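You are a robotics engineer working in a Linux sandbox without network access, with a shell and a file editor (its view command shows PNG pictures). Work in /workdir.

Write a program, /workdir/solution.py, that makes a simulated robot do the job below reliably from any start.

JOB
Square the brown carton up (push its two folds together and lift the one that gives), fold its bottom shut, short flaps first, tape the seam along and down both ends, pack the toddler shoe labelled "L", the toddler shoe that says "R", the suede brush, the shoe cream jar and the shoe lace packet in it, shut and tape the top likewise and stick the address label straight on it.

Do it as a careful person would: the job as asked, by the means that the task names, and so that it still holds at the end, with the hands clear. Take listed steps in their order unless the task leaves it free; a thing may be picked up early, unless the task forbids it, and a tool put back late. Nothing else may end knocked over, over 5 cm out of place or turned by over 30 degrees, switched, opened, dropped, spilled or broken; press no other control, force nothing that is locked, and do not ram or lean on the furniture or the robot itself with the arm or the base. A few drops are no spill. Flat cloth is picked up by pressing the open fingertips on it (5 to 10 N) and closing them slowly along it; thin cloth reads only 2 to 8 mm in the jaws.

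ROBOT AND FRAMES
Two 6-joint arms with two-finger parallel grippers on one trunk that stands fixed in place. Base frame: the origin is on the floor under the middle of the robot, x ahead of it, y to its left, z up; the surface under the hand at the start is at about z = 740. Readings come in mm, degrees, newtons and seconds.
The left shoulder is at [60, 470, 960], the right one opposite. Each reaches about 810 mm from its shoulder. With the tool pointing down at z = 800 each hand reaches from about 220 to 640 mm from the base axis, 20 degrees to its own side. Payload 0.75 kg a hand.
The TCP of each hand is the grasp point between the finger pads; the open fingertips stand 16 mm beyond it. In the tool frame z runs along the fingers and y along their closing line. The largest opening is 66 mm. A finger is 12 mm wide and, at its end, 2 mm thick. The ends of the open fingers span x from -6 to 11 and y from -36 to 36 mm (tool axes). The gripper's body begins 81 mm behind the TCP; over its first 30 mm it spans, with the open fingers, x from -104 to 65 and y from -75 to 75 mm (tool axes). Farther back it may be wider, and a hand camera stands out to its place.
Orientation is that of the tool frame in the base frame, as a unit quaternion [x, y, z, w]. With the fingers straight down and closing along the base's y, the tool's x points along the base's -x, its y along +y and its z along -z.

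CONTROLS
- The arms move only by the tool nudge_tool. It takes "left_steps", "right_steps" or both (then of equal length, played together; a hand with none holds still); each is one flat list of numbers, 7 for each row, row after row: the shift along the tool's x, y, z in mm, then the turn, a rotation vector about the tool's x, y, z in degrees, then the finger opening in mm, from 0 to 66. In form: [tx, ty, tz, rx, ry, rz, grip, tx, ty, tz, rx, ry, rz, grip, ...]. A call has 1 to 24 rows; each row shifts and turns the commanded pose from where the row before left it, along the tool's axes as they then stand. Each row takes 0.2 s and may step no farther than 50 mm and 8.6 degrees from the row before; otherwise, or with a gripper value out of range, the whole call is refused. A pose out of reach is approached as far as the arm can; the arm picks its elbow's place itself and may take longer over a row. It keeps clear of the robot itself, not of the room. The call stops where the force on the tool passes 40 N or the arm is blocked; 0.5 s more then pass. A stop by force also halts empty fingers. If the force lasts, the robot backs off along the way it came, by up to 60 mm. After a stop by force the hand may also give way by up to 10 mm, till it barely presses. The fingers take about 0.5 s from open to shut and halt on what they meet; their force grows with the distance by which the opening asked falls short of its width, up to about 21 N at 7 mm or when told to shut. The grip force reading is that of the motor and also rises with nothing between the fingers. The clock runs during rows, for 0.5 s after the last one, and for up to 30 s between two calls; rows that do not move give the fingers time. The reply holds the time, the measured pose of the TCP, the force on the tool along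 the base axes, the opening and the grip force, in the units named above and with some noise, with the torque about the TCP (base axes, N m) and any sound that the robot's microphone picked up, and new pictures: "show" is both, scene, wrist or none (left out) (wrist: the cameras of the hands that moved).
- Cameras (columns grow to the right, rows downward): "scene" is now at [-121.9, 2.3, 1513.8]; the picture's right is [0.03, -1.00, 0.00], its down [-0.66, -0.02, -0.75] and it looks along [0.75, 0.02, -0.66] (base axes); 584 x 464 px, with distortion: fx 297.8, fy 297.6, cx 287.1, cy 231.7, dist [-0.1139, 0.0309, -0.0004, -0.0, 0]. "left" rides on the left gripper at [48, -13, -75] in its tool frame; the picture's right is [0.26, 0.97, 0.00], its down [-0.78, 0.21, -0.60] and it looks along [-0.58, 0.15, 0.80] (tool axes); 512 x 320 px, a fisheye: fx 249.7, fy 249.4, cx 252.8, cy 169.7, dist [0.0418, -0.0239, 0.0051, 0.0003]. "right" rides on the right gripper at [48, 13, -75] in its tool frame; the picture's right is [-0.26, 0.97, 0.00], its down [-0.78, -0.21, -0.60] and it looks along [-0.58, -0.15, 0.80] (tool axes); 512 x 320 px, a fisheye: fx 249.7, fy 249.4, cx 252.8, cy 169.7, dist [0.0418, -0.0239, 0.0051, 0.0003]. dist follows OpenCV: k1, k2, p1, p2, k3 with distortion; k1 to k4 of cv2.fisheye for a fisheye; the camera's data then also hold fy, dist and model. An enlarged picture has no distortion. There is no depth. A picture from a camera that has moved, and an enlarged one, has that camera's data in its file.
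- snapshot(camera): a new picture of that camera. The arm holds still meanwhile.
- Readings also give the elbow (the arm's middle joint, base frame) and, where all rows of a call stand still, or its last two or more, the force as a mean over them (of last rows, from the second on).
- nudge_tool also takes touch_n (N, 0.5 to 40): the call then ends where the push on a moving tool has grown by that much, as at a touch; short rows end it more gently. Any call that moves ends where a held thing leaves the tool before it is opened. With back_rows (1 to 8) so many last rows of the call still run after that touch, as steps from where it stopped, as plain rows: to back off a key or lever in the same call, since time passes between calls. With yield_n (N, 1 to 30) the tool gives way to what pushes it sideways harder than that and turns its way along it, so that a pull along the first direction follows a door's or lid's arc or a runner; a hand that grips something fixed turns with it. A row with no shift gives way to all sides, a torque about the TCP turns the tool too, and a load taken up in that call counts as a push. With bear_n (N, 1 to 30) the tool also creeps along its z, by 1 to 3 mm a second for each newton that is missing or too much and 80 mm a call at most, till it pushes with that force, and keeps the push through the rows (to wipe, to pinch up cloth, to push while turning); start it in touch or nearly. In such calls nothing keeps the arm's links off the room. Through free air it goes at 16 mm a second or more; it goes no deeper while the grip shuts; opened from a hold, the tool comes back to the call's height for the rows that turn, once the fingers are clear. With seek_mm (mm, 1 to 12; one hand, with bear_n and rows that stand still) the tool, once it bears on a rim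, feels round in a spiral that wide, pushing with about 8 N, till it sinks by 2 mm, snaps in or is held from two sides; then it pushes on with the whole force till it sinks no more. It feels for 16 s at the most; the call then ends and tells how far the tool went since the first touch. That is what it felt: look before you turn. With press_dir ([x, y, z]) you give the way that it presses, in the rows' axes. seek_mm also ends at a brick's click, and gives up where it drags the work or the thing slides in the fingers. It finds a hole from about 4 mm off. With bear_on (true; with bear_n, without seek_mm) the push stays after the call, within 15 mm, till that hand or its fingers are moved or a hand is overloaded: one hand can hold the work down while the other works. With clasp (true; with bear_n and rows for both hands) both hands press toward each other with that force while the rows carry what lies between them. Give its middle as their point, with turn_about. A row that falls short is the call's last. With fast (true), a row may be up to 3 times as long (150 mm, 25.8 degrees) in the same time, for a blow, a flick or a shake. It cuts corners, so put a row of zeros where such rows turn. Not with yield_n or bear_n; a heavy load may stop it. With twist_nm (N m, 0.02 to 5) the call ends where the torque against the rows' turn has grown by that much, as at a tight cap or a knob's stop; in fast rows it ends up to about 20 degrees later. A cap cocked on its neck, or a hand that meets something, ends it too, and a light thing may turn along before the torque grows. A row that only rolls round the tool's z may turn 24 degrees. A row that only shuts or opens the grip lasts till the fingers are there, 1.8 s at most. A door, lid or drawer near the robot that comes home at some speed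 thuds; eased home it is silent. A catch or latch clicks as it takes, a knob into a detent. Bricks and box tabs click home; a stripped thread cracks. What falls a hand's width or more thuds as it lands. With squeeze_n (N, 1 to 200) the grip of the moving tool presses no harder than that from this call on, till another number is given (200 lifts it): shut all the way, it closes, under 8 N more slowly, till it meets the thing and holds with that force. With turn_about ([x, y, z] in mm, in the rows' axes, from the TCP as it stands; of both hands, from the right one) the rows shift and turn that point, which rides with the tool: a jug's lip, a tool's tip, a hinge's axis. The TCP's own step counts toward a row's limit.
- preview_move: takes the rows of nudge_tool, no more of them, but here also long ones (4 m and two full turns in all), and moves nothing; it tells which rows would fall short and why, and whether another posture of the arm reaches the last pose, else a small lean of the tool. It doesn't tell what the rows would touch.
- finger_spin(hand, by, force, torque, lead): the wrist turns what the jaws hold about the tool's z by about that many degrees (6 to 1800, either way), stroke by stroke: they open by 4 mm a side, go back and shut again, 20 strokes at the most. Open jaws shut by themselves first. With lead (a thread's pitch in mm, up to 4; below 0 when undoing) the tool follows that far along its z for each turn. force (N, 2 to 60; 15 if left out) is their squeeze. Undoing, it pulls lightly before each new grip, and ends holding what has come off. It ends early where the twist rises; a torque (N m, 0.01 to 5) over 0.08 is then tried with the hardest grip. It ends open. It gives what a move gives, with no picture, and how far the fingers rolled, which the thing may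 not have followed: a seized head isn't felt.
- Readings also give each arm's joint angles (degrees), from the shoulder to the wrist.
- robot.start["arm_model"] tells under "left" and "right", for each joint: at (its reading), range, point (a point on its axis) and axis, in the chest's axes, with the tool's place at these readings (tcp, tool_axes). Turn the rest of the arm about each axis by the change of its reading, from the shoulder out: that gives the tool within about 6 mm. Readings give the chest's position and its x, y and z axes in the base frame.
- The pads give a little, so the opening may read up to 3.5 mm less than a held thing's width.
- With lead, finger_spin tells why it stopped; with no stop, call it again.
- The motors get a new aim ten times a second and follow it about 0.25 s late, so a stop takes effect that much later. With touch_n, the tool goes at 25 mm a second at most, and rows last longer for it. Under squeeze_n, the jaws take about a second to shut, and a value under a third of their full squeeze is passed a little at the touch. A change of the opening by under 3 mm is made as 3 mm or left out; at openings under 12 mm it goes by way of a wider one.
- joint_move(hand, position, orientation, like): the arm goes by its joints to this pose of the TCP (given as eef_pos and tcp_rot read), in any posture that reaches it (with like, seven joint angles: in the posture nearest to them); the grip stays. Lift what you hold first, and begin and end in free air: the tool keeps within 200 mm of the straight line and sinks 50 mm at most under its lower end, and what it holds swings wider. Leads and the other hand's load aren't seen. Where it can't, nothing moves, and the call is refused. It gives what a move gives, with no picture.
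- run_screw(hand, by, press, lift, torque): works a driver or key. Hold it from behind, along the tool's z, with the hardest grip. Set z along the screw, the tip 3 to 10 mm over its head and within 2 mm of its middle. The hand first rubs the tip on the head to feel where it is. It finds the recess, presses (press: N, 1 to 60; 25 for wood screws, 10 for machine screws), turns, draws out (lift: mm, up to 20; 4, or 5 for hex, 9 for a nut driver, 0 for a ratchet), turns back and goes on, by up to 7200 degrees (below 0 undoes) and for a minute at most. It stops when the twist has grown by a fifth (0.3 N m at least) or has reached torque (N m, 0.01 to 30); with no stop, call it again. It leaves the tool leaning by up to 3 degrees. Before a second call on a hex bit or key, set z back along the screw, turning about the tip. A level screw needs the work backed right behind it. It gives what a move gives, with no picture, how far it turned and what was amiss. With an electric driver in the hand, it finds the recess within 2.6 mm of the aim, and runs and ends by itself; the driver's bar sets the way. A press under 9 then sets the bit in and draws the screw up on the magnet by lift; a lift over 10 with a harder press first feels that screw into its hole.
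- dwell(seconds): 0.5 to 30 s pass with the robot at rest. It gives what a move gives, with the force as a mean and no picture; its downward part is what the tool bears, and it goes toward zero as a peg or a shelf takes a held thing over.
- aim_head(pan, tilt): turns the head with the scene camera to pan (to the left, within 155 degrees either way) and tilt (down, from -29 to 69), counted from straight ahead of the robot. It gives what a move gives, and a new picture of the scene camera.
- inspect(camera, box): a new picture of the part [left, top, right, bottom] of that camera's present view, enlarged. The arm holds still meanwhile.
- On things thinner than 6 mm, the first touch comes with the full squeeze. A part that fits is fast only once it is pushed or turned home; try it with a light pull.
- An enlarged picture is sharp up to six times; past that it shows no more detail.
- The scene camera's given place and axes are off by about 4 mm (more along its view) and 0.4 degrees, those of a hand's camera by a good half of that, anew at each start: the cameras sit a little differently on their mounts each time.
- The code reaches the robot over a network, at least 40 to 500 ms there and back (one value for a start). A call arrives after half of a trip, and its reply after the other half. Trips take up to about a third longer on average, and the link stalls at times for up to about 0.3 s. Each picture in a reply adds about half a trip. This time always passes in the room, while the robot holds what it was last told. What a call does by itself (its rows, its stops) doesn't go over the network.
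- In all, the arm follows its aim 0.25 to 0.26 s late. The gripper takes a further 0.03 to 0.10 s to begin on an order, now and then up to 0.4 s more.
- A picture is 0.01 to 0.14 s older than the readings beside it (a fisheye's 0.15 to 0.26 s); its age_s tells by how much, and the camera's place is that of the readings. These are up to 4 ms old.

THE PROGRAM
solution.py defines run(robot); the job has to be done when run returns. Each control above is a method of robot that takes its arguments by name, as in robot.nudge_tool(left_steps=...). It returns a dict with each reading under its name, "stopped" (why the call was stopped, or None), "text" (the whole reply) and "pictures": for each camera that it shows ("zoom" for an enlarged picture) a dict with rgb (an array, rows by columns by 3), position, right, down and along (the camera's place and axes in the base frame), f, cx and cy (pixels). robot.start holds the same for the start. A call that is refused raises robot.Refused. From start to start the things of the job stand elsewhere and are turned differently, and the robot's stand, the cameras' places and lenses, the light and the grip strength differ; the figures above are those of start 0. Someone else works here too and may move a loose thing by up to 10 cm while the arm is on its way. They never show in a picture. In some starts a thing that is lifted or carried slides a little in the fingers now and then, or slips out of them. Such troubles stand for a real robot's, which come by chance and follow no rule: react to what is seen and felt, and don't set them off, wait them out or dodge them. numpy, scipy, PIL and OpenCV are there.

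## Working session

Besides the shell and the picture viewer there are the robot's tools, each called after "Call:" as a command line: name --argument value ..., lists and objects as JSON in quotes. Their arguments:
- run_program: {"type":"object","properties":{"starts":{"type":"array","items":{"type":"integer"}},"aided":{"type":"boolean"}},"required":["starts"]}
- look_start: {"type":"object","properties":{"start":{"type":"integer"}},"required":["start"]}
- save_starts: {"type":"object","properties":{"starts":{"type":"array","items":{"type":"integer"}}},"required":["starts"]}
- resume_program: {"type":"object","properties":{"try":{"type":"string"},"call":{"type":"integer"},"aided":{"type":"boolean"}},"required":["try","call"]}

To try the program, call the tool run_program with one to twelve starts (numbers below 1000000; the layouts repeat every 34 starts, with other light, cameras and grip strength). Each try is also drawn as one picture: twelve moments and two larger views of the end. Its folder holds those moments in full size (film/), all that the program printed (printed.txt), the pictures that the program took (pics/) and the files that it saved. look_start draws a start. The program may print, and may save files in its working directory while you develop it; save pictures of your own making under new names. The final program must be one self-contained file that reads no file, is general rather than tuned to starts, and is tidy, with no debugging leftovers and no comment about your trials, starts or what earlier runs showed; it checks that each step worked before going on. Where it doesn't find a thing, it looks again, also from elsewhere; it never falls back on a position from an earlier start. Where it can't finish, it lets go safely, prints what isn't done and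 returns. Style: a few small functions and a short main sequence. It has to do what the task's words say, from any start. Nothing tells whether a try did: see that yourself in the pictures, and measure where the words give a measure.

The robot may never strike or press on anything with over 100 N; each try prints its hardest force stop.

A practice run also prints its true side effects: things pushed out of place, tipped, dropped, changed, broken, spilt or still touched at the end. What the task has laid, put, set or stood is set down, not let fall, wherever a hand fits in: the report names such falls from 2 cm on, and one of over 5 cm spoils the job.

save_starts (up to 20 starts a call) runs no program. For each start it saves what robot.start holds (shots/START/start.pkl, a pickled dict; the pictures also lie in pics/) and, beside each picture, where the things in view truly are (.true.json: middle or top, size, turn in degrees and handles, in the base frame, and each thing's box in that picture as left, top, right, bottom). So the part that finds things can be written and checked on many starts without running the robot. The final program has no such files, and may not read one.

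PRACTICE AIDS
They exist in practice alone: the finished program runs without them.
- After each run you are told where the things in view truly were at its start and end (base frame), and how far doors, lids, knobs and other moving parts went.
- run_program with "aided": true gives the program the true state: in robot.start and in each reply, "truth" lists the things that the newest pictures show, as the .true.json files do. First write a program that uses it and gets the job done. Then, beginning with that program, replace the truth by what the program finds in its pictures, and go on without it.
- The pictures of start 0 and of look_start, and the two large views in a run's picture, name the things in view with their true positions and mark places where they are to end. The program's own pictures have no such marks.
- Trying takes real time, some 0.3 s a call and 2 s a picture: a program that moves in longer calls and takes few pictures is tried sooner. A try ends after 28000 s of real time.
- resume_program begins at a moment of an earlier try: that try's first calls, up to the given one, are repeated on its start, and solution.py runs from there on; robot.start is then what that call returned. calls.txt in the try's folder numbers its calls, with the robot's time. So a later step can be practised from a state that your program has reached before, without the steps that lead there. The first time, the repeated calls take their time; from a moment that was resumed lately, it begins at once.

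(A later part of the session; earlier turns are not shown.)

```bash
cd /workdir && cat src/f_carton.py src/g_fold.py src/h_tape.py
```

```text
# ---------------------------------------------------------------- the carton

LYING = move_by(z=88.5) @ turn(LEFT, -90)
ON_FLAPS, UPRIGHT, LID = 137, 52, 54
FAR, NEAR = 270, 90


def hinge(wall, angle):
    """The frame of an upper flap, x out of its outer face and z along it; a wall is named by the way it faces."""
    return turn(UP, wall) @ pose((120, 0, 47) if wall % 180 else (85, 0, 50.5)) @ turn(LEFT, -angle)


def on_flap(wall, angle, up, along=0, off=5):
    return at(hinge(wall, angle), (off, along, up))


def panels(frame, upper, lower):
    """The walls and flaps as boxes; the frame is the carton's middle, with x across the seam and y along it toward the robot."""
    parts = []
    for wall, high, low in zip((0, 90, 180, 270), upper, lower):
        out, half, length = (120, 85, 82.5) if wall % 180 else (85, 120, 86.4)
        parts.append(box(frame @ turn(UP, wall), (out, -half - 2, -50.5), (out + 3.5, half + 2, 50.5)))
        for flap in (hinge(wall, high), turn(UP, wall) @ turn(AHEAD, 180) @ turn(UP, -wall) @ hinge(wall, low)):
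            parts.append(box(frame @ flap, (0, 2.8 - half, 0), (3.5, half - 2.8, length)))
    return parts


def corners(boxes, step=999):
    return np.vstack([at(frame, shell(-half, half, step)) for frame, half in boxes])


def flat_box(flat):
    return box(flat, (-137, -290, 0), (137, 120, 14))


def flaps(right=0, near=0, left=0, far=0):
    return vec(left, near, right, far)


SHUT = flaps(90, 90, 90, 90)


# ---------------------------------------------------------------- squaring the carton and standing it up

def both(poses):
    return {hand: poses(side) for hand, side in SIDE.items()}


def on_flat(flat, side, h):
    tip = at(flat, (0, 180 * side - 85, 11 + h))
    return point(tip, bearing(tip - shoulder(side)), 80)


def slide_flat(rig, flat, goal):
    """Draws the flat carton over the table under two fingertips."""
    way = densely([flat, goal], 2 + int(gap(flat, goal) / 30))
    for hand, side in SIDE.items():
        rig.go(hand, [on_flat(flat, side, 70)] + [on_flat(f, side, 0) for f in way], grip=0)
    rig.move(**both(lambda s: on_flat(flat, s, 15)))
    rig.settle(*SIDE)
    rig.move(speed=45, rest=1, **{hand: [arm.pushing(on_flat(f, arm.side, 0), -5 * UP) for f in way] for hand, arm in rig.arms.items()})
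    rig.move(**both(lambda s: on_flat(goal, s, 90)))


def at_left_fold(flat, a, out=0):
    """The left fingertips against the fold, and then up the wall and leaning back as it is raised by a."""
    share = np.interp(a, (44, 84), (0, 1))
    return flat @ point((-10, 121 + out - 30 * share * cos(a) + 2 * share, 3.5 + 30 * share), -90, 69 - 21 * share, -90)


def at_right_fold(flat, a, out=0):
    """The open right hand with its lower fingertip on the fold, the wall raised by a."""
    tip = (-10, -118 - 170 * cos(a) - 5.5 * sin(a) - out, max(168 * sin(a) - 4, 6))
    return flat @ point(tip, 90 - 40 * sin(a), 74 - 19 * sin(a), 90 - 40 * sin(a)) @ move_by(y=30)


def on_tube(flat, h=0):
    return flat @ point((0, 20, 177 + h), -60, 64)


def lift_fold(rig, flat, force):
    """Pushes the two folds together and lifts the right one; the right hand ends astride the corner, pressing the tube down."""
    left, right, inward = rig.left, rig.right, flat[:3, 1]
    angles = [0, 0, 0, 4, 8, 12, 16] + list(range(24, 89, 8)) + [90]
    rig.go('left', [raised(at_left_fold(flat, 0, 7), 80)] + [at_left_fold(flat, a) for a in angles], grip=0)
    rig.go('right', [raised(at_right_fold(flat, 0, 9), 80)] + [at_right_fold(flat, a) for a in angles], grip=60)
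    for height in (15, 0):
        rig.move(left=raised(at_left_fold(flat, 0, 7), height), right=raised(at_right_fold(flat, 0, 9), height), speed=40 + 6 * height)
        rig.settle(*SIDE)
    squeeze = inward * np.interp(angles, (10, 24, 48), (force, 7, 1.5))[:, None]
    stop = [left.pushing(at_left_fold(flat, a), -f) for a, f in zip(angles, squeeze)]
    arc = [right.pushing(at_right_fold(flat, a), f) for a, f in zip(angles, squeeze)]
    rig.move(left=stop[:7], right=arc[:7], speed=25)
    rig.move(left=stop[7:], right=arc[7:], speed=70)
    astride = raised(at_right_fold(flat, 90), -8)
    rig.move(right=[astride, right.pushing(astride, -12 * UP, (0, 30, 16))], speed=30, rest=1)
    rig.move(left=[at_left_fold(flat, 90, 20), raised(at_left_fold(flat, 90, 70), 120)])


def take_over(rig, flat):
    """The left hand presses the tube down and frees the right one."""
    rig.go('left', [on_tube(flat, 70), on_tube(flat)], grip=0)
    rig.move(left=on_tube(flat, 14))
    rig.settle('left')
    rig.move(left=rig.left.pushing(on_tube(flat), -16 * UP), speed=30, rest=1)
    rig.move(right=[raised(at_right_fold(flat, 90, 12), 10), raised(at_right_fold(flat, 90, 110), 40)], speed=80)


def lying_short(flat, side):
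    """The way of a fingertip that folds a short bottom flap of the lying tube."""
    def finger(a):
        tip = on_flap(90 * side, a, np.interp(a, (30, 105), (66, 60)), side * np.interp(a, (15, 85), (-10, 25)), 6)
        return flat @ point(at(LYING, tip), -side * np.interp(a, (0, 105), (80, 56)), np.interp(a, (15, 85), (28, 17)), -30 * side)
    return [shifted(finger(-15), flat[:3, 1] * 40 * side + UP * 50)] + [finger(a) for a in range(-15, 106, 10)]


def fold_lying(rig, flat, hand):
    way = lying_short(flat, SIDE[hand])
    rig.go(hand, way, grip=0)
    rig.move(**{hand: way[1]})
    rig.settle(hand)
    rig.move(speed=55, rest=8, **{hand: way[2:]})
    rig.move(**{hand: [way[8], way[4], way[2], shifted(way[2], flat[:3, 1] * 60 * SIDE[hand] + UP * 140)]})


PINCH = point((86.75, -20, 95), -90, 65)


def raising(flat, goal):
    """The carton's poses from lying to standing on its top flaps, a little over the goal."""
    way = []
    for s in np.linspace(0, 1, 13):
        tipped = blend(flat, goal, s ** 1.5) @ turn(LEFT, -90 * max(0, 1 - 1.2 * s))
        lowest = at(tipped, shell((-88.5, -123, -ON_FLAPS), (88.5, 123, 0), 999))[:, 2].min()
        way.append(raised(tipped, TABLE + min(200 * s, 20) - lowest))
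    return way


def stand_up(rig, flat, goal):
    """Pinches the upper long flap and stands the tube on its top flaps, bottom up."""
    way = [t @ PINCH for t in raising(flat, goal)]
    before = raised(back(way[0], 58), 5)
    rig.go('left', [shifted(back(before, 12), flat[:3, 1] * 100 + UP * 110), before] + way, grip=40)
    rig.move(left=before)
    rig.settle('left')
    rig.move(left=way[0])
    rig.settle('left')
    expect(1 < rig.jaws('left', 0) < 8, 'the long flap is not in the fingers')
    rig.move(left=way[1:], speed=100)
    rig.settle('left')
    rig.move(left=raised(goal, -4) @ PINCH, speed=40, rest=2)
    rig.jaws('left', 30)
    rig.move(left=[back(rig.left.aim, 80), shifted(back(rig.left.aim, 80), vec(0, 150, 30))])


# ---------------------------------------------------------------- shutting the flaps that point up

def on_short(work, side, a):
    """The right fingertip on the far short flap, the left one on the near flap."""
    tip = on_flap(NEAR if side > 0 else FAR, a, np.interp(a, (60, 120), (66, 58)), -40 * side)
    lean = (-60, np.interp(a, (35, 110), (45, 58)), -90) if side > 0 else (-10, np.interp(a, (35, 110), (56, 68)))
    return work @ point(tip, *lean)


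def sink_shorts(rig, work, start):
    """Folds both short flaps at once, so that the carton stays put, and well past level, so that they spring back less."""
    angles = np.linspace(start - 18, 124, 14)
    for hand, side in SIDE.items():
        rig.go(hand, [raised(back(on_short(work, side, angles[0]), 30), 20)] + [on_short(work, side, a) for a in angles], grip=0)
    rig.move(**both(lambda s: on_short(work, s, angles[0])))
    rig.settle(*SIDE)
    rig.move(speed=50, rest=15, **both(lambda s: [on_short(work, s, a) for a in angles]))
    rig.move(speed=90, **both(lambda s: [back(on_short(work, s, 100), 25), back(on_short(work, s, 60), 60)]))
    rig.move(**both(lambda s: shifted(rig.arms['left' if s > 0 else 'right'].aim, 110 * s * work[:3, 0] + 20 * UP)))


def wedge(work, s, h, lean=0):
    return work @ move_by(-15, s, 47 + h) @ turn(AHEAD, -lean) @ point((0, 0, 0), 180, 75)


def on_long_edge(work, side, a, press=14):
    """A finger's flank on the edge of a long flap."""
    tip = on_flap(90 - 90 * side, a, 86.4, 82 if side < 0 else 45, 2) + UP * (8 - press)
    lean = (25, np.interp(a, (15, 55, 95), (10, 24, 40))) if side < 0 else (190, np.interp(a, (15, 90), (10, 22)), 180)
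    return back(work @ point(tip, *lean), -20)


def fold_right_long(rig, work):
    """The left hand's open fingers hold both short flaps down till the right long flap is over them."""
    edge = lambda a, press=14: on_long_edge(work, -1, a, press)
    way = [wedge(work, 90, 150, 30), wedge(work, 10, 60, 14), wedge(work, 0, 15)]
    rig.go('right', [raised(back(edge(0), 90), 50), edge(0, -15)] + [edge(a) for a in range(0, 96, 10)], grip=0)
    rig.go('left', way + [wedge(work, 0, -35)], grip=66)
    rig.move(left=way)
    rig.settle('left')
    rig.move(left=wedge(work, 0, -34), speed=35)
    rig.move(right=edge(0, -15))
    rig.settle('right')
    rig.move(right=[edge(a) for a in (0, 5, 10, 15, 22, 30, 38, 45)], speed=35)
    rig.jaws('left', 20)
    rig.move(left=way[::-1] + [shifted(way[0], work[:3, 0] * 200)])
    rig.move(right=[edge(a) for a in range(55, 96, 10)], speed=45, rest=5)
    rig.move(right=[edge(70, -10), edge(50, -30)])


def fold_left_long(rig, work):
    """Folds the left long flap down beside the right one; the left hand stays on both."""
    hold = lambda a, h=0: work @ point(on_flap(180, a, 58, 45) + UP * h, 25, 45)
    edge = lambda a, press=14: on_long_edge(work, 1, a, press)
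    rig.go('left', [raised(back(edge(0), 90), 50), edge(0, -15)] + [edge(a) for a in range(0, 91, 10)], grip=0)
    rig.move(right=[raised(rig.right.aim, 25), hold(40, 45)])
    rig.move(left=edge(0, -15), right=hold(40, 15))
    rig.settle(*SIDE)
    rig.move(right=[hold(a) for a in range(40, 91, 10)] + [hold(90, -10)], speed=45)
    rig.move(left=[edge(a) for a in (0, 5, 10, 15, 22, 30, 38, 45, 60, 75, 90)], speed=35, rest=1)
    away = back(raised(rig.right.aim, 40), 60)
    rig.move(right=[away, shifted(away, vec(-20, -120, 20))])


def turned(work, goal, a):
    """The line between the two hands, on the way of turning the carton over."""
    middle = blend(work, pose((*goal[:2, 3], work[2, 3]), goal[:3, :3]), np.interp(a, (20, 140), (0, 1)))
    return raised(middle, np.interp(a, (0, 12, 40, 140, 168, 180), (0, 45, 72, 72, 30, -9)) - 28)


def clasp(work, goal, side, a, out=0):
    if side < 0:
        return turned(work, goal, a) @ point((-88.5 - out, 0, 12), 0, 28)
    return turned(work, goal, a) @ turn(AHEAD, a) @ point((88.5 + out, 0, 0), 180, np.interp(a, (0, 90, 180), (17, 0, -13)), 180)


def turn_over(rig, work, goal):
    """The open left hand rolls the carton over, against the right fingertips as a pivot."""
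    hands = lambda a, out, h=0: both(lambda s: raised(clasp(work, goal, s, a, out), h))
    angles = [0, 4, 8, 12] + list(range(20, 165, 10)) + [168, 174, 180]
    for hand, side in SIDE.items():
        rig.go(hand, [hands(0, 50, 130)[hand], hands(0, 25)[hand]] + [hands(a, 0)[hand] for a in angles], grip=66 * (side > 0))
    rig.move(**hands(0, 20))
    rig.settle(*SIDE)
    rig.move(speed=25, rest=1, **hands(0, -12))
    rig.move(speed=70, spin=30, **both(lambda s: [clasp(work, goal, s, a, -12) for a in angles[1:]]))
    rig.move(speed=30, rest=1, **hands(180, -12, -20))
    rig.move(speed=40, **hands(180, 25, -16))
    rig.move(**hands(180, 60, 160))


# ---------------------------------------------------------------- the tape gun

GUN_HIGH, ROLLER, GUN_LEAN = 29, vec(142, -51.5, -1), 55
GUN_POINTS = np.vstack([prism(circle(36, 7.5, 55), -25, 25), prism(circle(*ROLLER[:2], 11), -28, 28), shell((-153, -25, -19), (-27, -5, 17))])
FAR_END = [(-152, -38, -4), (-65, -38, -4), (-65, -14, -4)]
FAR_CORNER = [(-140, -8, 4), (-136, 20, 10), (-98, 18, 14)]
FIRST_HALF = [(-96, -2, 14), (-50, -2, 15), (-15, -2, 16)]
SECOND_HALF = [(30, -2, 18), (110, -2, 20), (128, 0, 30)]
NEAR_END = [(146, 6, 45), (144, -10, 74), (118, -14, 76), (116, -28, 73), (114, -39, 70)]
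CUT = [(146, -38, 62), (168, -10, 42), (150, 60, 15), (60, 70, 10)]
OVER_FAR_END = (-152, 40, 4)


def gun_boxes(gun):
    roll = [box(gun @ move_by(36, 7.5) @ turn(UP, a), (-52, -24, -29), (52, 24, 26)) for a in (0, 45, 90, 135)]
    return roll + [box(gun, (-153, -27, -29), (-20, -5, 18)), box(gun, (30, -63, -29), (153, -10, 29))]


def on_gun(lean=GUN_LEAN):
    """The hand on the handle, in the gun's frame."""
    return point((-45 + 12 * cos(lean), -15, -1 - 12 * sin(lean)), 0, lean, 180)


def gun_at(work, s, h, tilt):
    """The gun with its roller s along the seam and h over it, its nose tilted from straight down toward the far end."""
    return work @ move_by(0, s, LID + h) @ turn(AHEAD, -tilt) @ turn(UP, 180) @ turn(LEFT, 90) @ pose(-ROLLER)


def gun_ways(gun, work, yaw):
    """The gun's poses as it is tipped up on its nose, turning by yaw, and then as it is carried to the seam."""
    nose, tipping = vec(148, -52, -GUN_HIGH), []
    for a in np.linspace(0, 56, 15):
        level = turn(UP, yaw * min(a / 16, 1)) @ gun
        tipped = level @ turn(LEFT, a)
        tipping.append(shifted(tipped, at(gun, nose) + level[:3, 0] * 230 * (cos(a) - 1) - at(tipped, nose)))
    end = gun_at(work, *OVER_FAR_END)
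    return tipping, [raised(tipping[-1], 25), raised(blend(tipping[-1], end, 0.5), 35), end]


def plan_gun(rig, gun, work):
    def merit(yaw):
        tipping, carrying = gun_ways(gun, work, yaw)
        return min(ease(rig, 'right', tipping[::2] + densely(carrying), 22, on_gun(), GUN_POINTS), 14) + yaw / 20
    return gun_ways(gun, work, max(range(0, -51, -10), key=merit))


def take_gun(rig, gun, work):
    """Takes the handle from behind and tips the gun up on its nose before lifting it, so that it does not pivot in the fingers."""
    tipping, carrying = ([t @ on_gun() for t in way] for way in plan_gun(rig, gun, work))
    rig.go('right', [raised(back(tipping[0], 40), 60)] + tipping + densely(carrying), grip=50)
    rig.move(right=raised(back(tipping[0], 40), 10))
    rig.settle('right')
    rig.move(right=tipping[0], speed=60)
    rig.settle('right')
    expect(17 < rig.jaws('right', 0) < 27, 'the handle of the tape gun is not in the fingers')
    rig.move(right=tipping, speed=80, spin=25)
    rig.right.burden = vec(*at(inv(on_gun()), (25, 0, -4)), 4)
    rig.move(right=carrying, speed=100, spin=30)
    rig.settle('right')


def put_gun(rig, gun, work, hold):
    tipping, carrying = ([t @ hold for t in way] for way in plan_gun(rig, gun, work))
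    rig.move(right=[raised(carrying[2], 40), carrying[1], carrying[0]], speed=120, spin=35)
    rig.settle('right')
    rig.move(right=tipping[-1], speed=50)
    rig.right.burden = np.zeros(4)
    rig.move(right=tipping[::-1], speed=80, spin=25, rest=1)
    rig.jaws('right', 45)
    rig.move(right=[raised(back(tipping[0], 40), 10), raised(back(tipping[0], 40), 100)])


def roll_tape(rig, work, hold):
    """Rolls the tape up the far end, along the seam and down the near end, and tears it off over the blade."""
    def roll(keys, speed=30):
        rig.heard.clear()
        rig.move(right=[gun_at(work, *key) @ hold for key in keys], speed=speed, spin=20, rest=1)
        return ' '.join(rig.heard)
    beside = lambda h: work @ point((55, -10, LID + h), 185, 30, 180)
    roll(FAR_END[:1], 80)
    rig.settle('right')
    roll(FAR_END[1:2])
    heard = [roll(FAR_END[2:])]
    roll(FAR_CORNER)
    heard += [roll(FIRST_HALF)]
    rig.move(left=[raised(rig.left.aim, 35), beside(25)])
    rig.move(left=beside(-14), speed=40)
    heard += [roll(SECOND_HALF), roll(NEAR_END), roll(CUT, 70)]
    rig.move(left=[beside(40), shifted(beside(120), 140 * work[:3, 0])])
    return heard
```

```bash
cd /workdir && cat src/i_pack.py src/j_plan.py dev/t.py dev/hook.py
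```

```text
# ---------------------------------------------------------------- packing

GOODS = {'shoe': (130, 56, 44), 'brush': (95, 34, 28), 'jar': (52, 52, 38), 'packet': (75, 40, 22)}
SLOTS = [('shoe', 36, -46), ('shoe', -36, -46), ('brush', -54, 68), ('jar', 0, 56), ('packet', 53, 66)]


def thing_box(kind, place):
    length, width, height = GOODS[kind]
    return box(place, (-length / 2, -width / 2, 0), (length / 2, width / 2, height))


def grasp(kind, lean, off):
    """The hand on a thing, off before its middle, leaning back along its length."""
    return point((off, 0, 16 if kind == 'shoe' else 7), 0, 90 - lean)


def plan_grasp(rig, kind, place, s):
    """The best way to take the thing for a slot at s along the seam: (merit, pose of the thing, lean, off)."""
    best, off = (14, -22) if s < 0 else (0, 0 if kind == 'jar' else 14)
    def merit(way):
        hand = way[0] @ grasp(kind, way[1], off)
        return min(ease(rig, 'left', [hand, raised(hand, 35), raised(hand, 70)], 66, least=-6), 14) - abs(way[1] - best) * 0.4
    turns = range(0, 360, 20) if kind == 'jar' else (0, 180)
    way = max(((place @ turn(UP, a), lean) for a in turns for lean in range(best - 15, best + 16, 5)), key=merit)
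    return merit(way), *way, off


def lowering(work, kind, t, s, lean, off):
    """The hand's way down into the carton; it is tilted so that its body stays in the middle of the opening."""
    tilt, best = -0.46 * t, 14 if s < 0 else 0
    rim = GOODS[kind][1] / 2 * abs(sin(tilt)) + GOODS[kind][0] / 2.5 * abs(sin(lean - best))
    hand = lambda share, h, lean: work @ move_by(t * share, s * share, h) @ turn(LEFT, tilt * share) @ turn(UP, -90) @ grasp(kind, lean, off)
    return [hand(0.3, 165, best + 10), hand(1, 48 + rim, best), hand(1, -27 + rim, best), hand(1, -47 + rim, best)]


def pick(rig, kind, hand):
    rig.move(left=hand, speed=80)
    rig.settle('left')
    width = rig.jaws('left', 0)
    expect(GOODS[kind][1] * 0.6 < width < GOODS[kind][1] + 6, f'the {kind} is not in the fingers')
    rig.move(left=raised(hand, 70))
    return width


def place_in(rig, way, width):
    rig.go('left', densely(way))
    rig.move(left=way[1], speed=100)
    rig.settle('left')
    expect(rig.left.width > width - 8, 'it slipped out of the fingers')
    rig.move(left=way[2], speed=100)
    rig.settle('left')
    rig.move(left=way[3], speed=40, rest=1)
    rig.jaws('left', min(width + 12, 66))
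    rig.move(left=way[1::-1], speed=120)


def rake(rig, kind, place, pull=110):
    """Draws a thing that lies too far off toward the left shoulder, with the open fingers behind it."""
    length, width, height = GOODS[kind]
    az = bearing(place[:3, 3] - shoulder(1))
    out = turn(UP, az)[:3, 0]
    tip = place[:3, 3] + out * (length / 2 * abs(out @ place[:3, 0]) + width / 2 * abs(out @ place[:3, 1]) + 22) + UP * 8
    behind = lambda el: point(tip + out * 0.6 * height * cos(el) / sin(el), az, el)
    el = next((el for el in range(80, 20, -3) if room(1, [behind(el), raised(behind(el), 80)]) > 14), None)
    expect(el, f'the {kind} is out of reach')
    end = point(tip - out * pull, az, min(el + 26, 82))
    rig.go('left', [raised(behind(el), 80), behind(el), end], grip=50)
    rig.move(left=raised(behind(el), 45))
    rig.settle('left')
    rig.move(left=[behind(el), end], speed=70)
    rig.move(left=[shifted(end, out * 8 + UP * 10), raised(end, 130)])


# ---------------------------------------------------------------- the address label

LABEL_HIGH = 75
ON_LID = move_by(-44, -35, LID) @ turn(UP, -90)


def on_label(h=0, dx=0, pitch=8):
    """The fingers on the corner of the label's near end, in the label's frame."""
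    return move_by(dx - 37, -17, h) @ turn(LEFT, pitch) @ point((0, 0, 0), 45, 0, 90)


def take_label(rig, label, work):
    hand = label @ point((-37, -17, 0), 45, 8, 90)
    way = [shifted(hand, -25 * label[:3, 0] + 6 * UP), shifted(hand, -50 * label[:3, 0] + 60 * UP), raised(hand, 120), work @ ON_LID @ on_label(80, 8, 10)]
    rig.go('right', [raised(back(hand, 60), 90), back(hand, 50), hand] + densely(way), grip=26)
    rig.move(right=back(hand, 50))
    rig.settle('right')
    rig.move(right=hand, speed=50)
    rig.settle('right')
    rig.jaws('right', 0)
    rig.move(right=way[0], speed=25)
    rig.move(right=way[1:], speed=90)


def lay_label(rig, goal):
    """Lowers the label's drooping end on the lid, pins it, draws the fingers out from under the other end and dabs it down."""
    dab = lambda x, y, h: goal @ point((x, y, h), -35, 68)
    rig.move(right=goal @ on_label(62, 8, 10))
    rig.settle('right')
    rig.move(right=[goal @ on_label(*key) for key in ((44, 8, 10), (25, 3, 12), (8, 0, 14))], speed=30)
    rig.go('left', [dab(25, 0, 90), dab(25, 0, 0), dab(-45, 0, 0)], grip=0)
    rig.move(left=dab(25, 0, 15))
    rig.settle('left')
    rig.move(left=rig.left.pushing(dab(25, 0, 0), -12 * UP), speed=30, rest=1)
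    rig.jaws('right', 14)
    aside = shifted(goal @ on_label(12, 0, 14), -45 * goal[:3, 1])
    rig.move(right=aside, speed=30)
    rig.move(right=shifted(aside, 90 * UP - 60 * goal[:3, 1]))
    for x in (48, 0, -25, -48):
        rig.move(left=[raised(rig.left.aim, 22), dab(x, 0, 15), rig.left.pushing(dab(x, 0, 0), -10 * UP)], speed=60, rest=2)
    rig.move(left=dab(-48, 0, 120))


# ---------------------------------------------------------------- where to work

def clear_of_things(rig, points):
    return distance(points, [STAND] + sum((boxes for name, boxes in rig.blocks.items() if name != 'carton'), []))


def ease(rig, hand, path, width=0, hold=pose(), cargo=(), least=0):
    """The least room that this way of the hand, or of the cargo it holds, has to joint limits (degrees) and to things (mm)."""
    points = np.vstack([at(hold, hand_points(width)), np.reshape(cargo, (-1, 3))])
    return min(room(SIDE[hand], [t @ hold for t in path]), clear_of_things(rig, np.vstack([at(t, points) for t in path])) - least)


def shutting_eases(rig, work):
    """The room for each of the tightest moves that shut and tape the carton where it stands."""
    yield clear_of_things(rig, corners(panels(work, flaps(), flaps(-8, -8, -8, -8)), 25)) - 12
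    for keys in (NEAR_END + CUT, [OVER_FAR_END] + FAR_END + FIRST_HALF):
        yield ease(rig, 'right', [gun_at(work, *key) for key in keys], 22, on_gun(), GUN_POINTS, -4)
    for hand, side in SIDE.items():
        yield ease(rig, hand, [on_short(work, side, a) for a in (30, 70, 124)])
        yield ease(rig, hand, [on_long_edge(work, side, a) for a in (0, 45, 90)])
    yield ease(rig, 'left', [wedge(work, 10, 60, 14), wedge(work, 0, -35)], 66)


def turning_eases(rig, high, low):
    for hand, side in SIDE.items():
        way = [raised(clasp(high, low, side, a, 25 * (a % 180 == 0)), -20 * (a == 180)) for a in range(0, 181, 20)]
        yield ease(rig, hand, way, 66 * (side > 0))
    yield from shutting_eases(rig, low)


def lying_eases(rig, flat, work):
    """The room for each of the moves that square the flat carton and stand it up at the place."""
    yield clear_of_things(rig, corners([flat_box(flat), box(flat, (-137, -124, 0), (137, 124, 177))], 25)) - 5
    yield ease(rig, 'left', [at_left_fold(flat, a, 7) for a in (0, 64, 90)], least=-6)
    yield ease(rig, 'right', [at_right_fold(flat, a, 9 * (a == 0)) for a in range(0, 89, 22)], 60, least=-2)
    for hand, side in SIDE.items():
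        yield ease(rig, hand, lying_short(flat, side)[::3] + lying_short(flat, side)[-1:], least=-5)
    yield ease(rig, 'left', [on_tube(flat)])
    way = raising(flat, work)
    yield ease(rig, 'left', way, 0, PINCH, shell((-88, -123, -137), (88, 123, 0), 45))


def best_place(places, eases):
    """The place whose least ease, less its cost, is greatest; places are (cost, pose)."""
    best, top = None, -np.inf
    for cost, place in sorted(places, key=lambda p: p[0]):
        merit = 15 - cost
        for value in eases(place) if merit > top else ():
            merit = min(merit, value - cost)
            if merit <= top:
                break
        if merit > top:
            best, top = place, merit
    return best


def work_places(height, usual):
    return [(abs(x - usual[0]) / 15 + abs(y - usual[1]) / 30 + abs(yaw - 62) / 3, spot(x, y, yaw, height))
            for x, y, yaw in product(range(345, 416, 10), range(-55, 126, 15), range(46, 71, 4))]


def choose_flat_place(rig, flat, work):
    """Where to square the carton: where it lies if there is room enough."""
    places = [(0, flat)] + [(9 + abs(x - 400) / 40 + abs(dy) / 30 + abs(yaw - yaw_of(flat)) / 10, spot(x, flat[1, 3] + dy, yaw))
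                            for x, dy, yaw in product(range(370, 491, 15), range(-60, 41, 10), range(-10, 21, 5))]
    return best_place(places, lambda place: lying_eases(rig, place, work))
# ---- truth stand-ins
NAMES = {'toddler shoe': 'shoe', 'suede brush': 'brush', 'shoe cream jar': 'jar', 'shoe lace packet': 'packet'}
def ipose(t, a=0, h=0): return spot(*t['centre'][:2], t['yaw'] + a, h)
def one(name):
    t = truth(name, True)
    return t[0] if t else None
def true_things(g):
    g.call('aim_head', pan=0, tilt=52)
    if not one('red tape gun') or not one('address label'):
        seen = g.robot.seen; g.zoom(vec(480, -330, 770), 260); g.robot.seen = seen + [t for t in g.robot.seen if t['name'] not in [x['name'] for x in seen]]
    goods = [(NAMES[t['name']], ipose(t)) for t in g.robot.seen if t['name'] in NAMES and t['foot_top_z'][0] < 742.5]
    g.blocks['goods'] = [thing_box(*x) for x in goods]; g.goods = goods
    if one('red tape gun') and one('red tape gun')['centre'][2] < 772:
        g.gun = ipose(one('red tape gun'), 0, 29); g.blocks['gun'] = gun_boxes(g.gun)
    if one('address label'):
        g.label = ipose(one('address label'), 90, 75); g.blocks['feeder'] = [box(g.label, (-57, -45, -75), (90, 45, 3))]
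def zoom_carton(g, frame, tag, half=210):
    g.zoom(frame[:3, 3], half); g.robot.trace[-1]['tag'] = tag; g.robot.trace[-1]['guess'] = frame; g.robot.trace[-1]['rig'] = (g.head_mount, {h: (a.zero, a.shift, a.mount, a.joints, a.width) for h, a in g.arms.items()})
    if not one('brown carton') and not one('brown carton inside'): g.call('aim_head', pan=0, tilt=52)
    flaps_log(tag)
def true_flat(g, guess, tag, h=80):
    zoom_carton(g, raised(guess, h), tag, 250)
    t = one('brown carton')
    if t: return ipose(t, 90)
    t = one('brown carton inside')
    return spot(*t['top'][:2], t['yaw'] + 90) @ move_by(45) if t else guess
def true_work(g, guess, tag):
    zoom_carton(g, guess, tag)
    t = one('brown carton') or one('brown carton inside')
    if not t: return guess
    yaw = yaw_of(guess) + wrap(t['yaw'] + 90 - yaw_of(guess), 180); h = guess[2, 3] - TABLE
    return spot(*t['centre'][:2], yaw, h) @ move_by(86.7) if t['name'] == 'brown carton' else spot(*t['top'][:2], yaw, h)
def fp(t): return '(%d %d %d)' % (t[0, 3], t[1, 3], round(yaw_of(t)))
def note(g, frame, upper, lower): g.blocks['carton'] = panels(frame, upper, lower)
def survey(g):
    g.blocks['unknown'] = [box(pose(), (200, -700, 700), (900, 700, 815)), box(pose(), (620, -450, 700), (900, 450, 1040))]
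    g.park('left', 'right')
    g.overview = View(g.call('aim_head', pan=0, tilt=52)['pictures']['scene'])
    pickle.dump(g.robot.seen, open('truth.pkl', 'wb'))
    g.flat = survey_flat(g, find_flat(g)); r = abs(g.debug[1]); del g.debug
    t = true_flat(g, g.flat, 'flat', 0); log('flat', fp(g.flat), fp(t), 'res %.2f %d' % (np.median(r), len(r)))
    g.zoom(vec(540, 330, 760), 300); g.zoom(vec(480, -370, 780), 280)
    true_things(g); del g.blocks['unknown']
    v = g.overview; v.hide(corners([flat_box(g.flat)])); B = find_placard(v); v.hidden[:] = 0
    g.blocks['placard'] = [box(B, (0, -215, 0), (140, 215, 300))]; g.blocks['carton'] = [flat_box(g.flat)]
    g.high = best_place(work_places(ON_FLAPS, (375, 5)), lambda w: shutting_eases(g, w))
    g.goal = choose_flat_place(g, g.flat, g.high); log('placard', fp(B), 'high', fp(g.high), 'flat goal', fp(g.goal))
def st_slide(g):
    if g.goal is not g.flat and gap(g.goal, g.flat) > 0:
        slide_flat(g, g.flat, g.goal); g.flat = true_flat(g, g.goal, 'flat', 0); log('slid', fp(g.flat), fp(g.goal)); g.blocks['carton'] = [flat_box(g.flat)]
def wall_now():
    t = one('brown carton left wall') or one('brown carton right wall')
    return t['now'] if t else 90
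def true_up(g, hand, tag):
    for _ in range(3):
        g.flat = true_flat(g, g.flat, tag); a = wall_now(); say(hand)
        if abs(a - 90) < 1.3: break
        g.move(speed=25, rest=2, **{hand: shifted(g.arms[hand].aim, g.flat[:3, 1] * 170 * cos(a))})
def st_square(g):
    lift_fold(g, g.flat, FORCE); true_up(g, 'right', 'held')
    note(g, g.flat @ LYING, flaps(), flaps())
def st_shorts(g):
    fold_lying(g, g.flat, 'left'); g.flat = true_flat(g, g.flat, 'left short'); note(g, g.flat @ LYING, flaps(near=50), flaps())
    take_over(g, g.flat); true_up(g, 'left', 'held2'); fold_lying(g, g.flat, 'right')
    g.move(left=[on_tube(g.flat, 50), shifted(on_tube(g.flat, 70), g.flat[:3, 1] * 160 - g.flat[:3, 0] * 80)])
    g.flat = true_flat(g, g.flat, 'both shorts'); note(g, g.flat @ LYING, flaps(far=50, near=50), flaps())
def st_stand(g):
    stand_up(g, g.flat, g.high); g.high = true_work(g, g.high, 'stood'); note(g, g.high, flaps(far=50, near=50), flaps())
def shut(g, name, lower, start):
    W = getattr(g, name)
    sink_shorts(g, W, start); W = true_work(g, W, 'sunk'); note(g, W, flaps(far=70, near=70), lower)
    fold_right_long(g, W); W = true_work(g, W, 'right long'); note(g, W, flaps(50, 85, 0, 85), lower)
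    fold_left_long(g, W); W = true_work(g, W, 'shut'); note(g, W, SHUT, lower); say('left'); setattr(g, name, W)
def st_bottom(g): shut(g, 'high', flaps(), 50)
def taping(g, W):
    true_things(g); home = g.gun; del g.blocks['gun']
    take_gun(g, home, W); hold = on_gun()
    def rel():
        g.zoom(at(g.right.tcp @ inv(hold), (40, 0, 0)), 170); g.robot.trace[-1]['tag'] = 'gun'
        t = one('red tape gun')
        if not t: return vec(0, 0, 0)
        I = inv(g.right.tcp @ inv(hold)); c, h = at(I, t['centre']), at(I, t['handles'][0])
        nose = c + 1.5 * (c - h + (-94, -17, 0)); log('   gun', g.right.width, c, nose); return nose
    hold = on_gun(GUN_LEAN + rel()[2] / 3.3)
    log('   heard', roll_tape(g, W, hold)); rel()
    put_gun(g, home, W, hold); g.park('right'); true_things(g); log('   gun back', fp(home), fp(g.gun))
    return true_work(g, W, 'taped')
def st_tape1(g): g.high = taping(g, g.high); note(g, g.high, SHUT, flaps())
def st_flip(g):
    goal = best_place(work_places(UPRIGHT, g.high[:2, 3]), lambda w: turning_eases(g, g.high, w))
    turn_over(g, g.high, goal); g.low = true_work(g, goal, 'flipped'); log('flip', fp(goal), fp(g.low)); note(g, g.low, flaps(), SHUT); g.park('right')
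def st_pack(g):
    slots = list(SLOTS)
    for _ in range(12):
        if not slots: break
        g.park('left'); g.zoom(vec(540, 330, 760), 300); true_things(g); g.low = true_work(g, g.low, 'packing'); note(g, g.low, flaps(), SHUT)
        options = []
        for kind, place in g.goods:
            slot = next((s for s in slots if s[0] == kind), None)
            if not slot or gap(place, g.low) < 110: continue
            g.blocks['goods'] = [thing_box(*x) for x in g.goods if x[1] is not place]
            options.append((plan_grasp(g, kind, place, slot[2]), slot, place))
        (merit, turned_place, lean, off), slot, place = max(options, key=lambda o: (min(o[0][0], 4), -SLOTS.index(o[1])))
        kind = slot[0]; log('  ', kind, fp(place), 'merit %.0f' % merit, lean, [(o[1][0], int(o[0][0])) for o in options])
        g.blocks['goods'] = [thing_box(*x) for x in g.goods if x[1] is not place]
        if merit < 0:
            (merit, *_), slot, place = min(options, key=lambda o: size(o[2][:2, 3] - shoulder(1)[:2])); log('   rake', slot[0], fp(place))
            rake(g, slot[0], place); continue
        hand = turned_place @ grasp(kind, lean, off)
        g.go('left', densely([raised(hand, 70), hand]), grip=66); g.move(left=raised(hand, 55)); g.settle('left'); g.snap('left'); g.robot.trace[-1]['tag'] = kind
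        width = pick(g, kind, hand); g.left.cargo = at(inv(grasp(kind, lean, off)), corners([thing_box(kind, pose())], 40))
        way = lowering(g.low, kind, *slot[1:], lean, off); place_in(g, way, width); g.left.cargo = np.zeros((0, 3)); slots.remove(slot)
        e = [e for e in g.robot.trace[-4:-1]][-2]; raw = e['r']['left_eef_pos']; log('   width', width, 'z off', raw[2] - arm_frames(1, e['q']['left'])[-1][2, 3])
    g.park('left'); g.low = true_work(g, g.low, 'packed'); g.call('aim_head', pan=0, tilt=52)
    log('   in box', [(NAMES[t['name']], at(inv(g.low), t['centre']).round(), t['tilt']) for t in g.robot.seen if t['name'] in NAMES]); g.blocks['goods'] = []
def st_top(g):
    shut(g, 'low', SHUT, 0)
def st_tape2(g): g.low = taping(g, g.low); note(g, g.low, SHUT, SHUT)
def st_label(g):
    true_things(g); take_label(g, g.label, g.low); g.zoom(g.right.tcp[:3, 3], 120); lay_label(g, g.low @ ON_LID); g.park('left', 'right'); W = true_work(g, g.low, 'labelled')
    t = one('address label'); log('   label', t and (at(inv(W), t['centre']), wrap(t['yaw'] - yaw_of(W), 90), t['tilt'], t['foot_top_z']))
STAGES = dict(survey=survey, slide=st_slide, square=st_square, shorts=st_shorts, stand=st_stand, bottom=st_bottom, tape1=st_tape1, flip=st_flip, pack=st_pack, top=st_top, tape2=st_tape2, label=st_label)
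def dev_main(g):
    names = list(STAGES)
    for name in names[names.index(FROM) + 1 if FROM else 0:names.index(UNTIL) + 1]:
        STAGES[name](g); mark(name)
FORCE = 20


# ================================================================ DEV HOOK
import pickle, time, traceback, sys
np.set_printoptions(precision=1, suppress=True, linewidth=220)
T0 = time.time()
SHOW = False


def log(*a):
    with open('log.txt', 'a') as f:
        print(*a, file=f)


class Spy:
    def __init__(s, robot, calls):
        s.robot, s.start, s.Refused, s.calls, s.trace, s.last, s.seen = robot, robot.start, robot.Refused, calls, [], robot.start, robot.start.get('truth', [])

    def __getattr__(s, name):
        def f(**kw):
            if SHOW and name == 'nudge_tool' and 'show' not in kw: kw['show'] = 'scene'
            try:
                r = getattr(s.robot, name)(**kw)
            except s.Refused as e:
                log('   REFUSED', name, e); raise
            s.calls += 1; s.reply = r
            if 'left_eef_pos' in r: s.last = r
            if r.get('truth'): s.seen = r['truth']
            fr = [x.name for x in traceback.extract_stack()[:-1] if x.name not in ('call', '<module>', 'run', 'dev_run', '<lambda>')][-4:]
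            s.trace.append(dict(n=s.calls, name=name, at=fr, kw=kw if name == 'inspect' or name == 'snapshot' else None, aim={h: a.aim for h, a in G.arms.items()}, q={h: a.q for h, a in G.arms.items()},
                                r={k: v for k, v in r.items() if k not in ('pictures',)}, pics={c: {k: v for k, v in p.items() if k != 'rgb'} for c, p in (r.get('pictures') or {}).items()}))
            if r.get('stopped'): log(f'   #{s.calls} STOP', fr, r['stopped'][:150])
            return r
        return f


def truth(word, exact=False):
    return [t for t in G.robot.seen if (word == t['name'] if exact else word in t['name'])]


def say(hand, tag=''):
    a = G.arms[hand]; t = a.tcp
    log(f'  #{G.robot.calls} {tag} {hand[0]}', np.round(t[:3, 3]).astype(int), 'off', t[:3, 3] - a.aim[:3, 3], 'dq', a.joints - a.q, 'w', a.width, 'q', np.round(a.joints).astype(int))


def flaps_log(tag=''):
    def one(t):
        n = t['name'][13:].replace(' flap', '').replace('back', 'K').replace('front', 'F').replace('left', 'L').replace('right', 'R').replace(' bottom', 'b').replace(' top', 't').replace(' wall', 'w')
        return f"{n}={t['now']:.0f}" if 'now' in t else f"{n}{[int(x) for x in t.get('centre', t.get('top'))]} y{t['yaw']:.0f} t{t.get('tilt')}"
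    log('     T', tag, ' '.join(sorted(one(t) for t in truth('carton') if not (abs(t.get('now', 9)) < 1 and 'top' in t['name']))))


STATES = {}


def mark(name):
    G.call('dwell', seconds=0.5) if 'left_eef_pos' not in getattr(G.robot, 'reply', G.robot.start) else 0
    def plain(o):
        if type(o).__name__ in CLASSES: return ('__obj__', type(o).__name__, plain(o.__dict__))
        if isinstance(o, dict): return {k: plain(v) for k, v in o.items() if k not in ('robot', 'left', 'right') or isinstance(v, Arm) and 'blocks' not in o}
        if isinstance(o, list): return [plain(v) for v in o]
        if isinstance(o, np.ndarray) and o.size > 20000: return ('__zeros__', o.shape)
        return o
    STATES[name] = (G.robot.calls, pickle.dumps(plain(G.__dict__)))
    pickle.dump(STATES, open('states.pkl', 'wb'))
    log('==', name, 'call', G.robot.calls, 't', G.robot.last['time_s'], 'real %d cpu %d' % (time.time() - T0, time.process_time()))


CLASSES = ('Arm', 'View', 'Carton')


def revive(o):
    if isinstance(o, tuple) and o and isinstance(o[0], str) and o[0] == '__obj__':
        x = object.__new__(globals()[o[1]]); x.__dict__.update(revive(o[2])); return x
    if isinstance(o, tuple) and o and isinstance(o[0], str) and o[0] == '__zeros__': return np.zeros(o[1], np.uint8)
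    return {k: revive(v) for k, v in o.items()} if isinstance(o, dict) else o


def run(robot):
    global G
    G = Rig(Spy(robot, STATE[0] if STATE else 0))
    if STATE:
        G.__dict__.update(revive(pickle.loads(STATE[1]))); G.left, G.right = G.arms.values()
    try:
        dev_main(G)
    except Exception as e:
        log('FAIL', repr(e), [(f.name, f.lineno) for f in traceback.extract_tb(e.__traceback__)][1:])
    finally:
        try: mark('end')
        finally: pickle.dump(G.robot.trace, open('trace.pkl', 'wb'))
```

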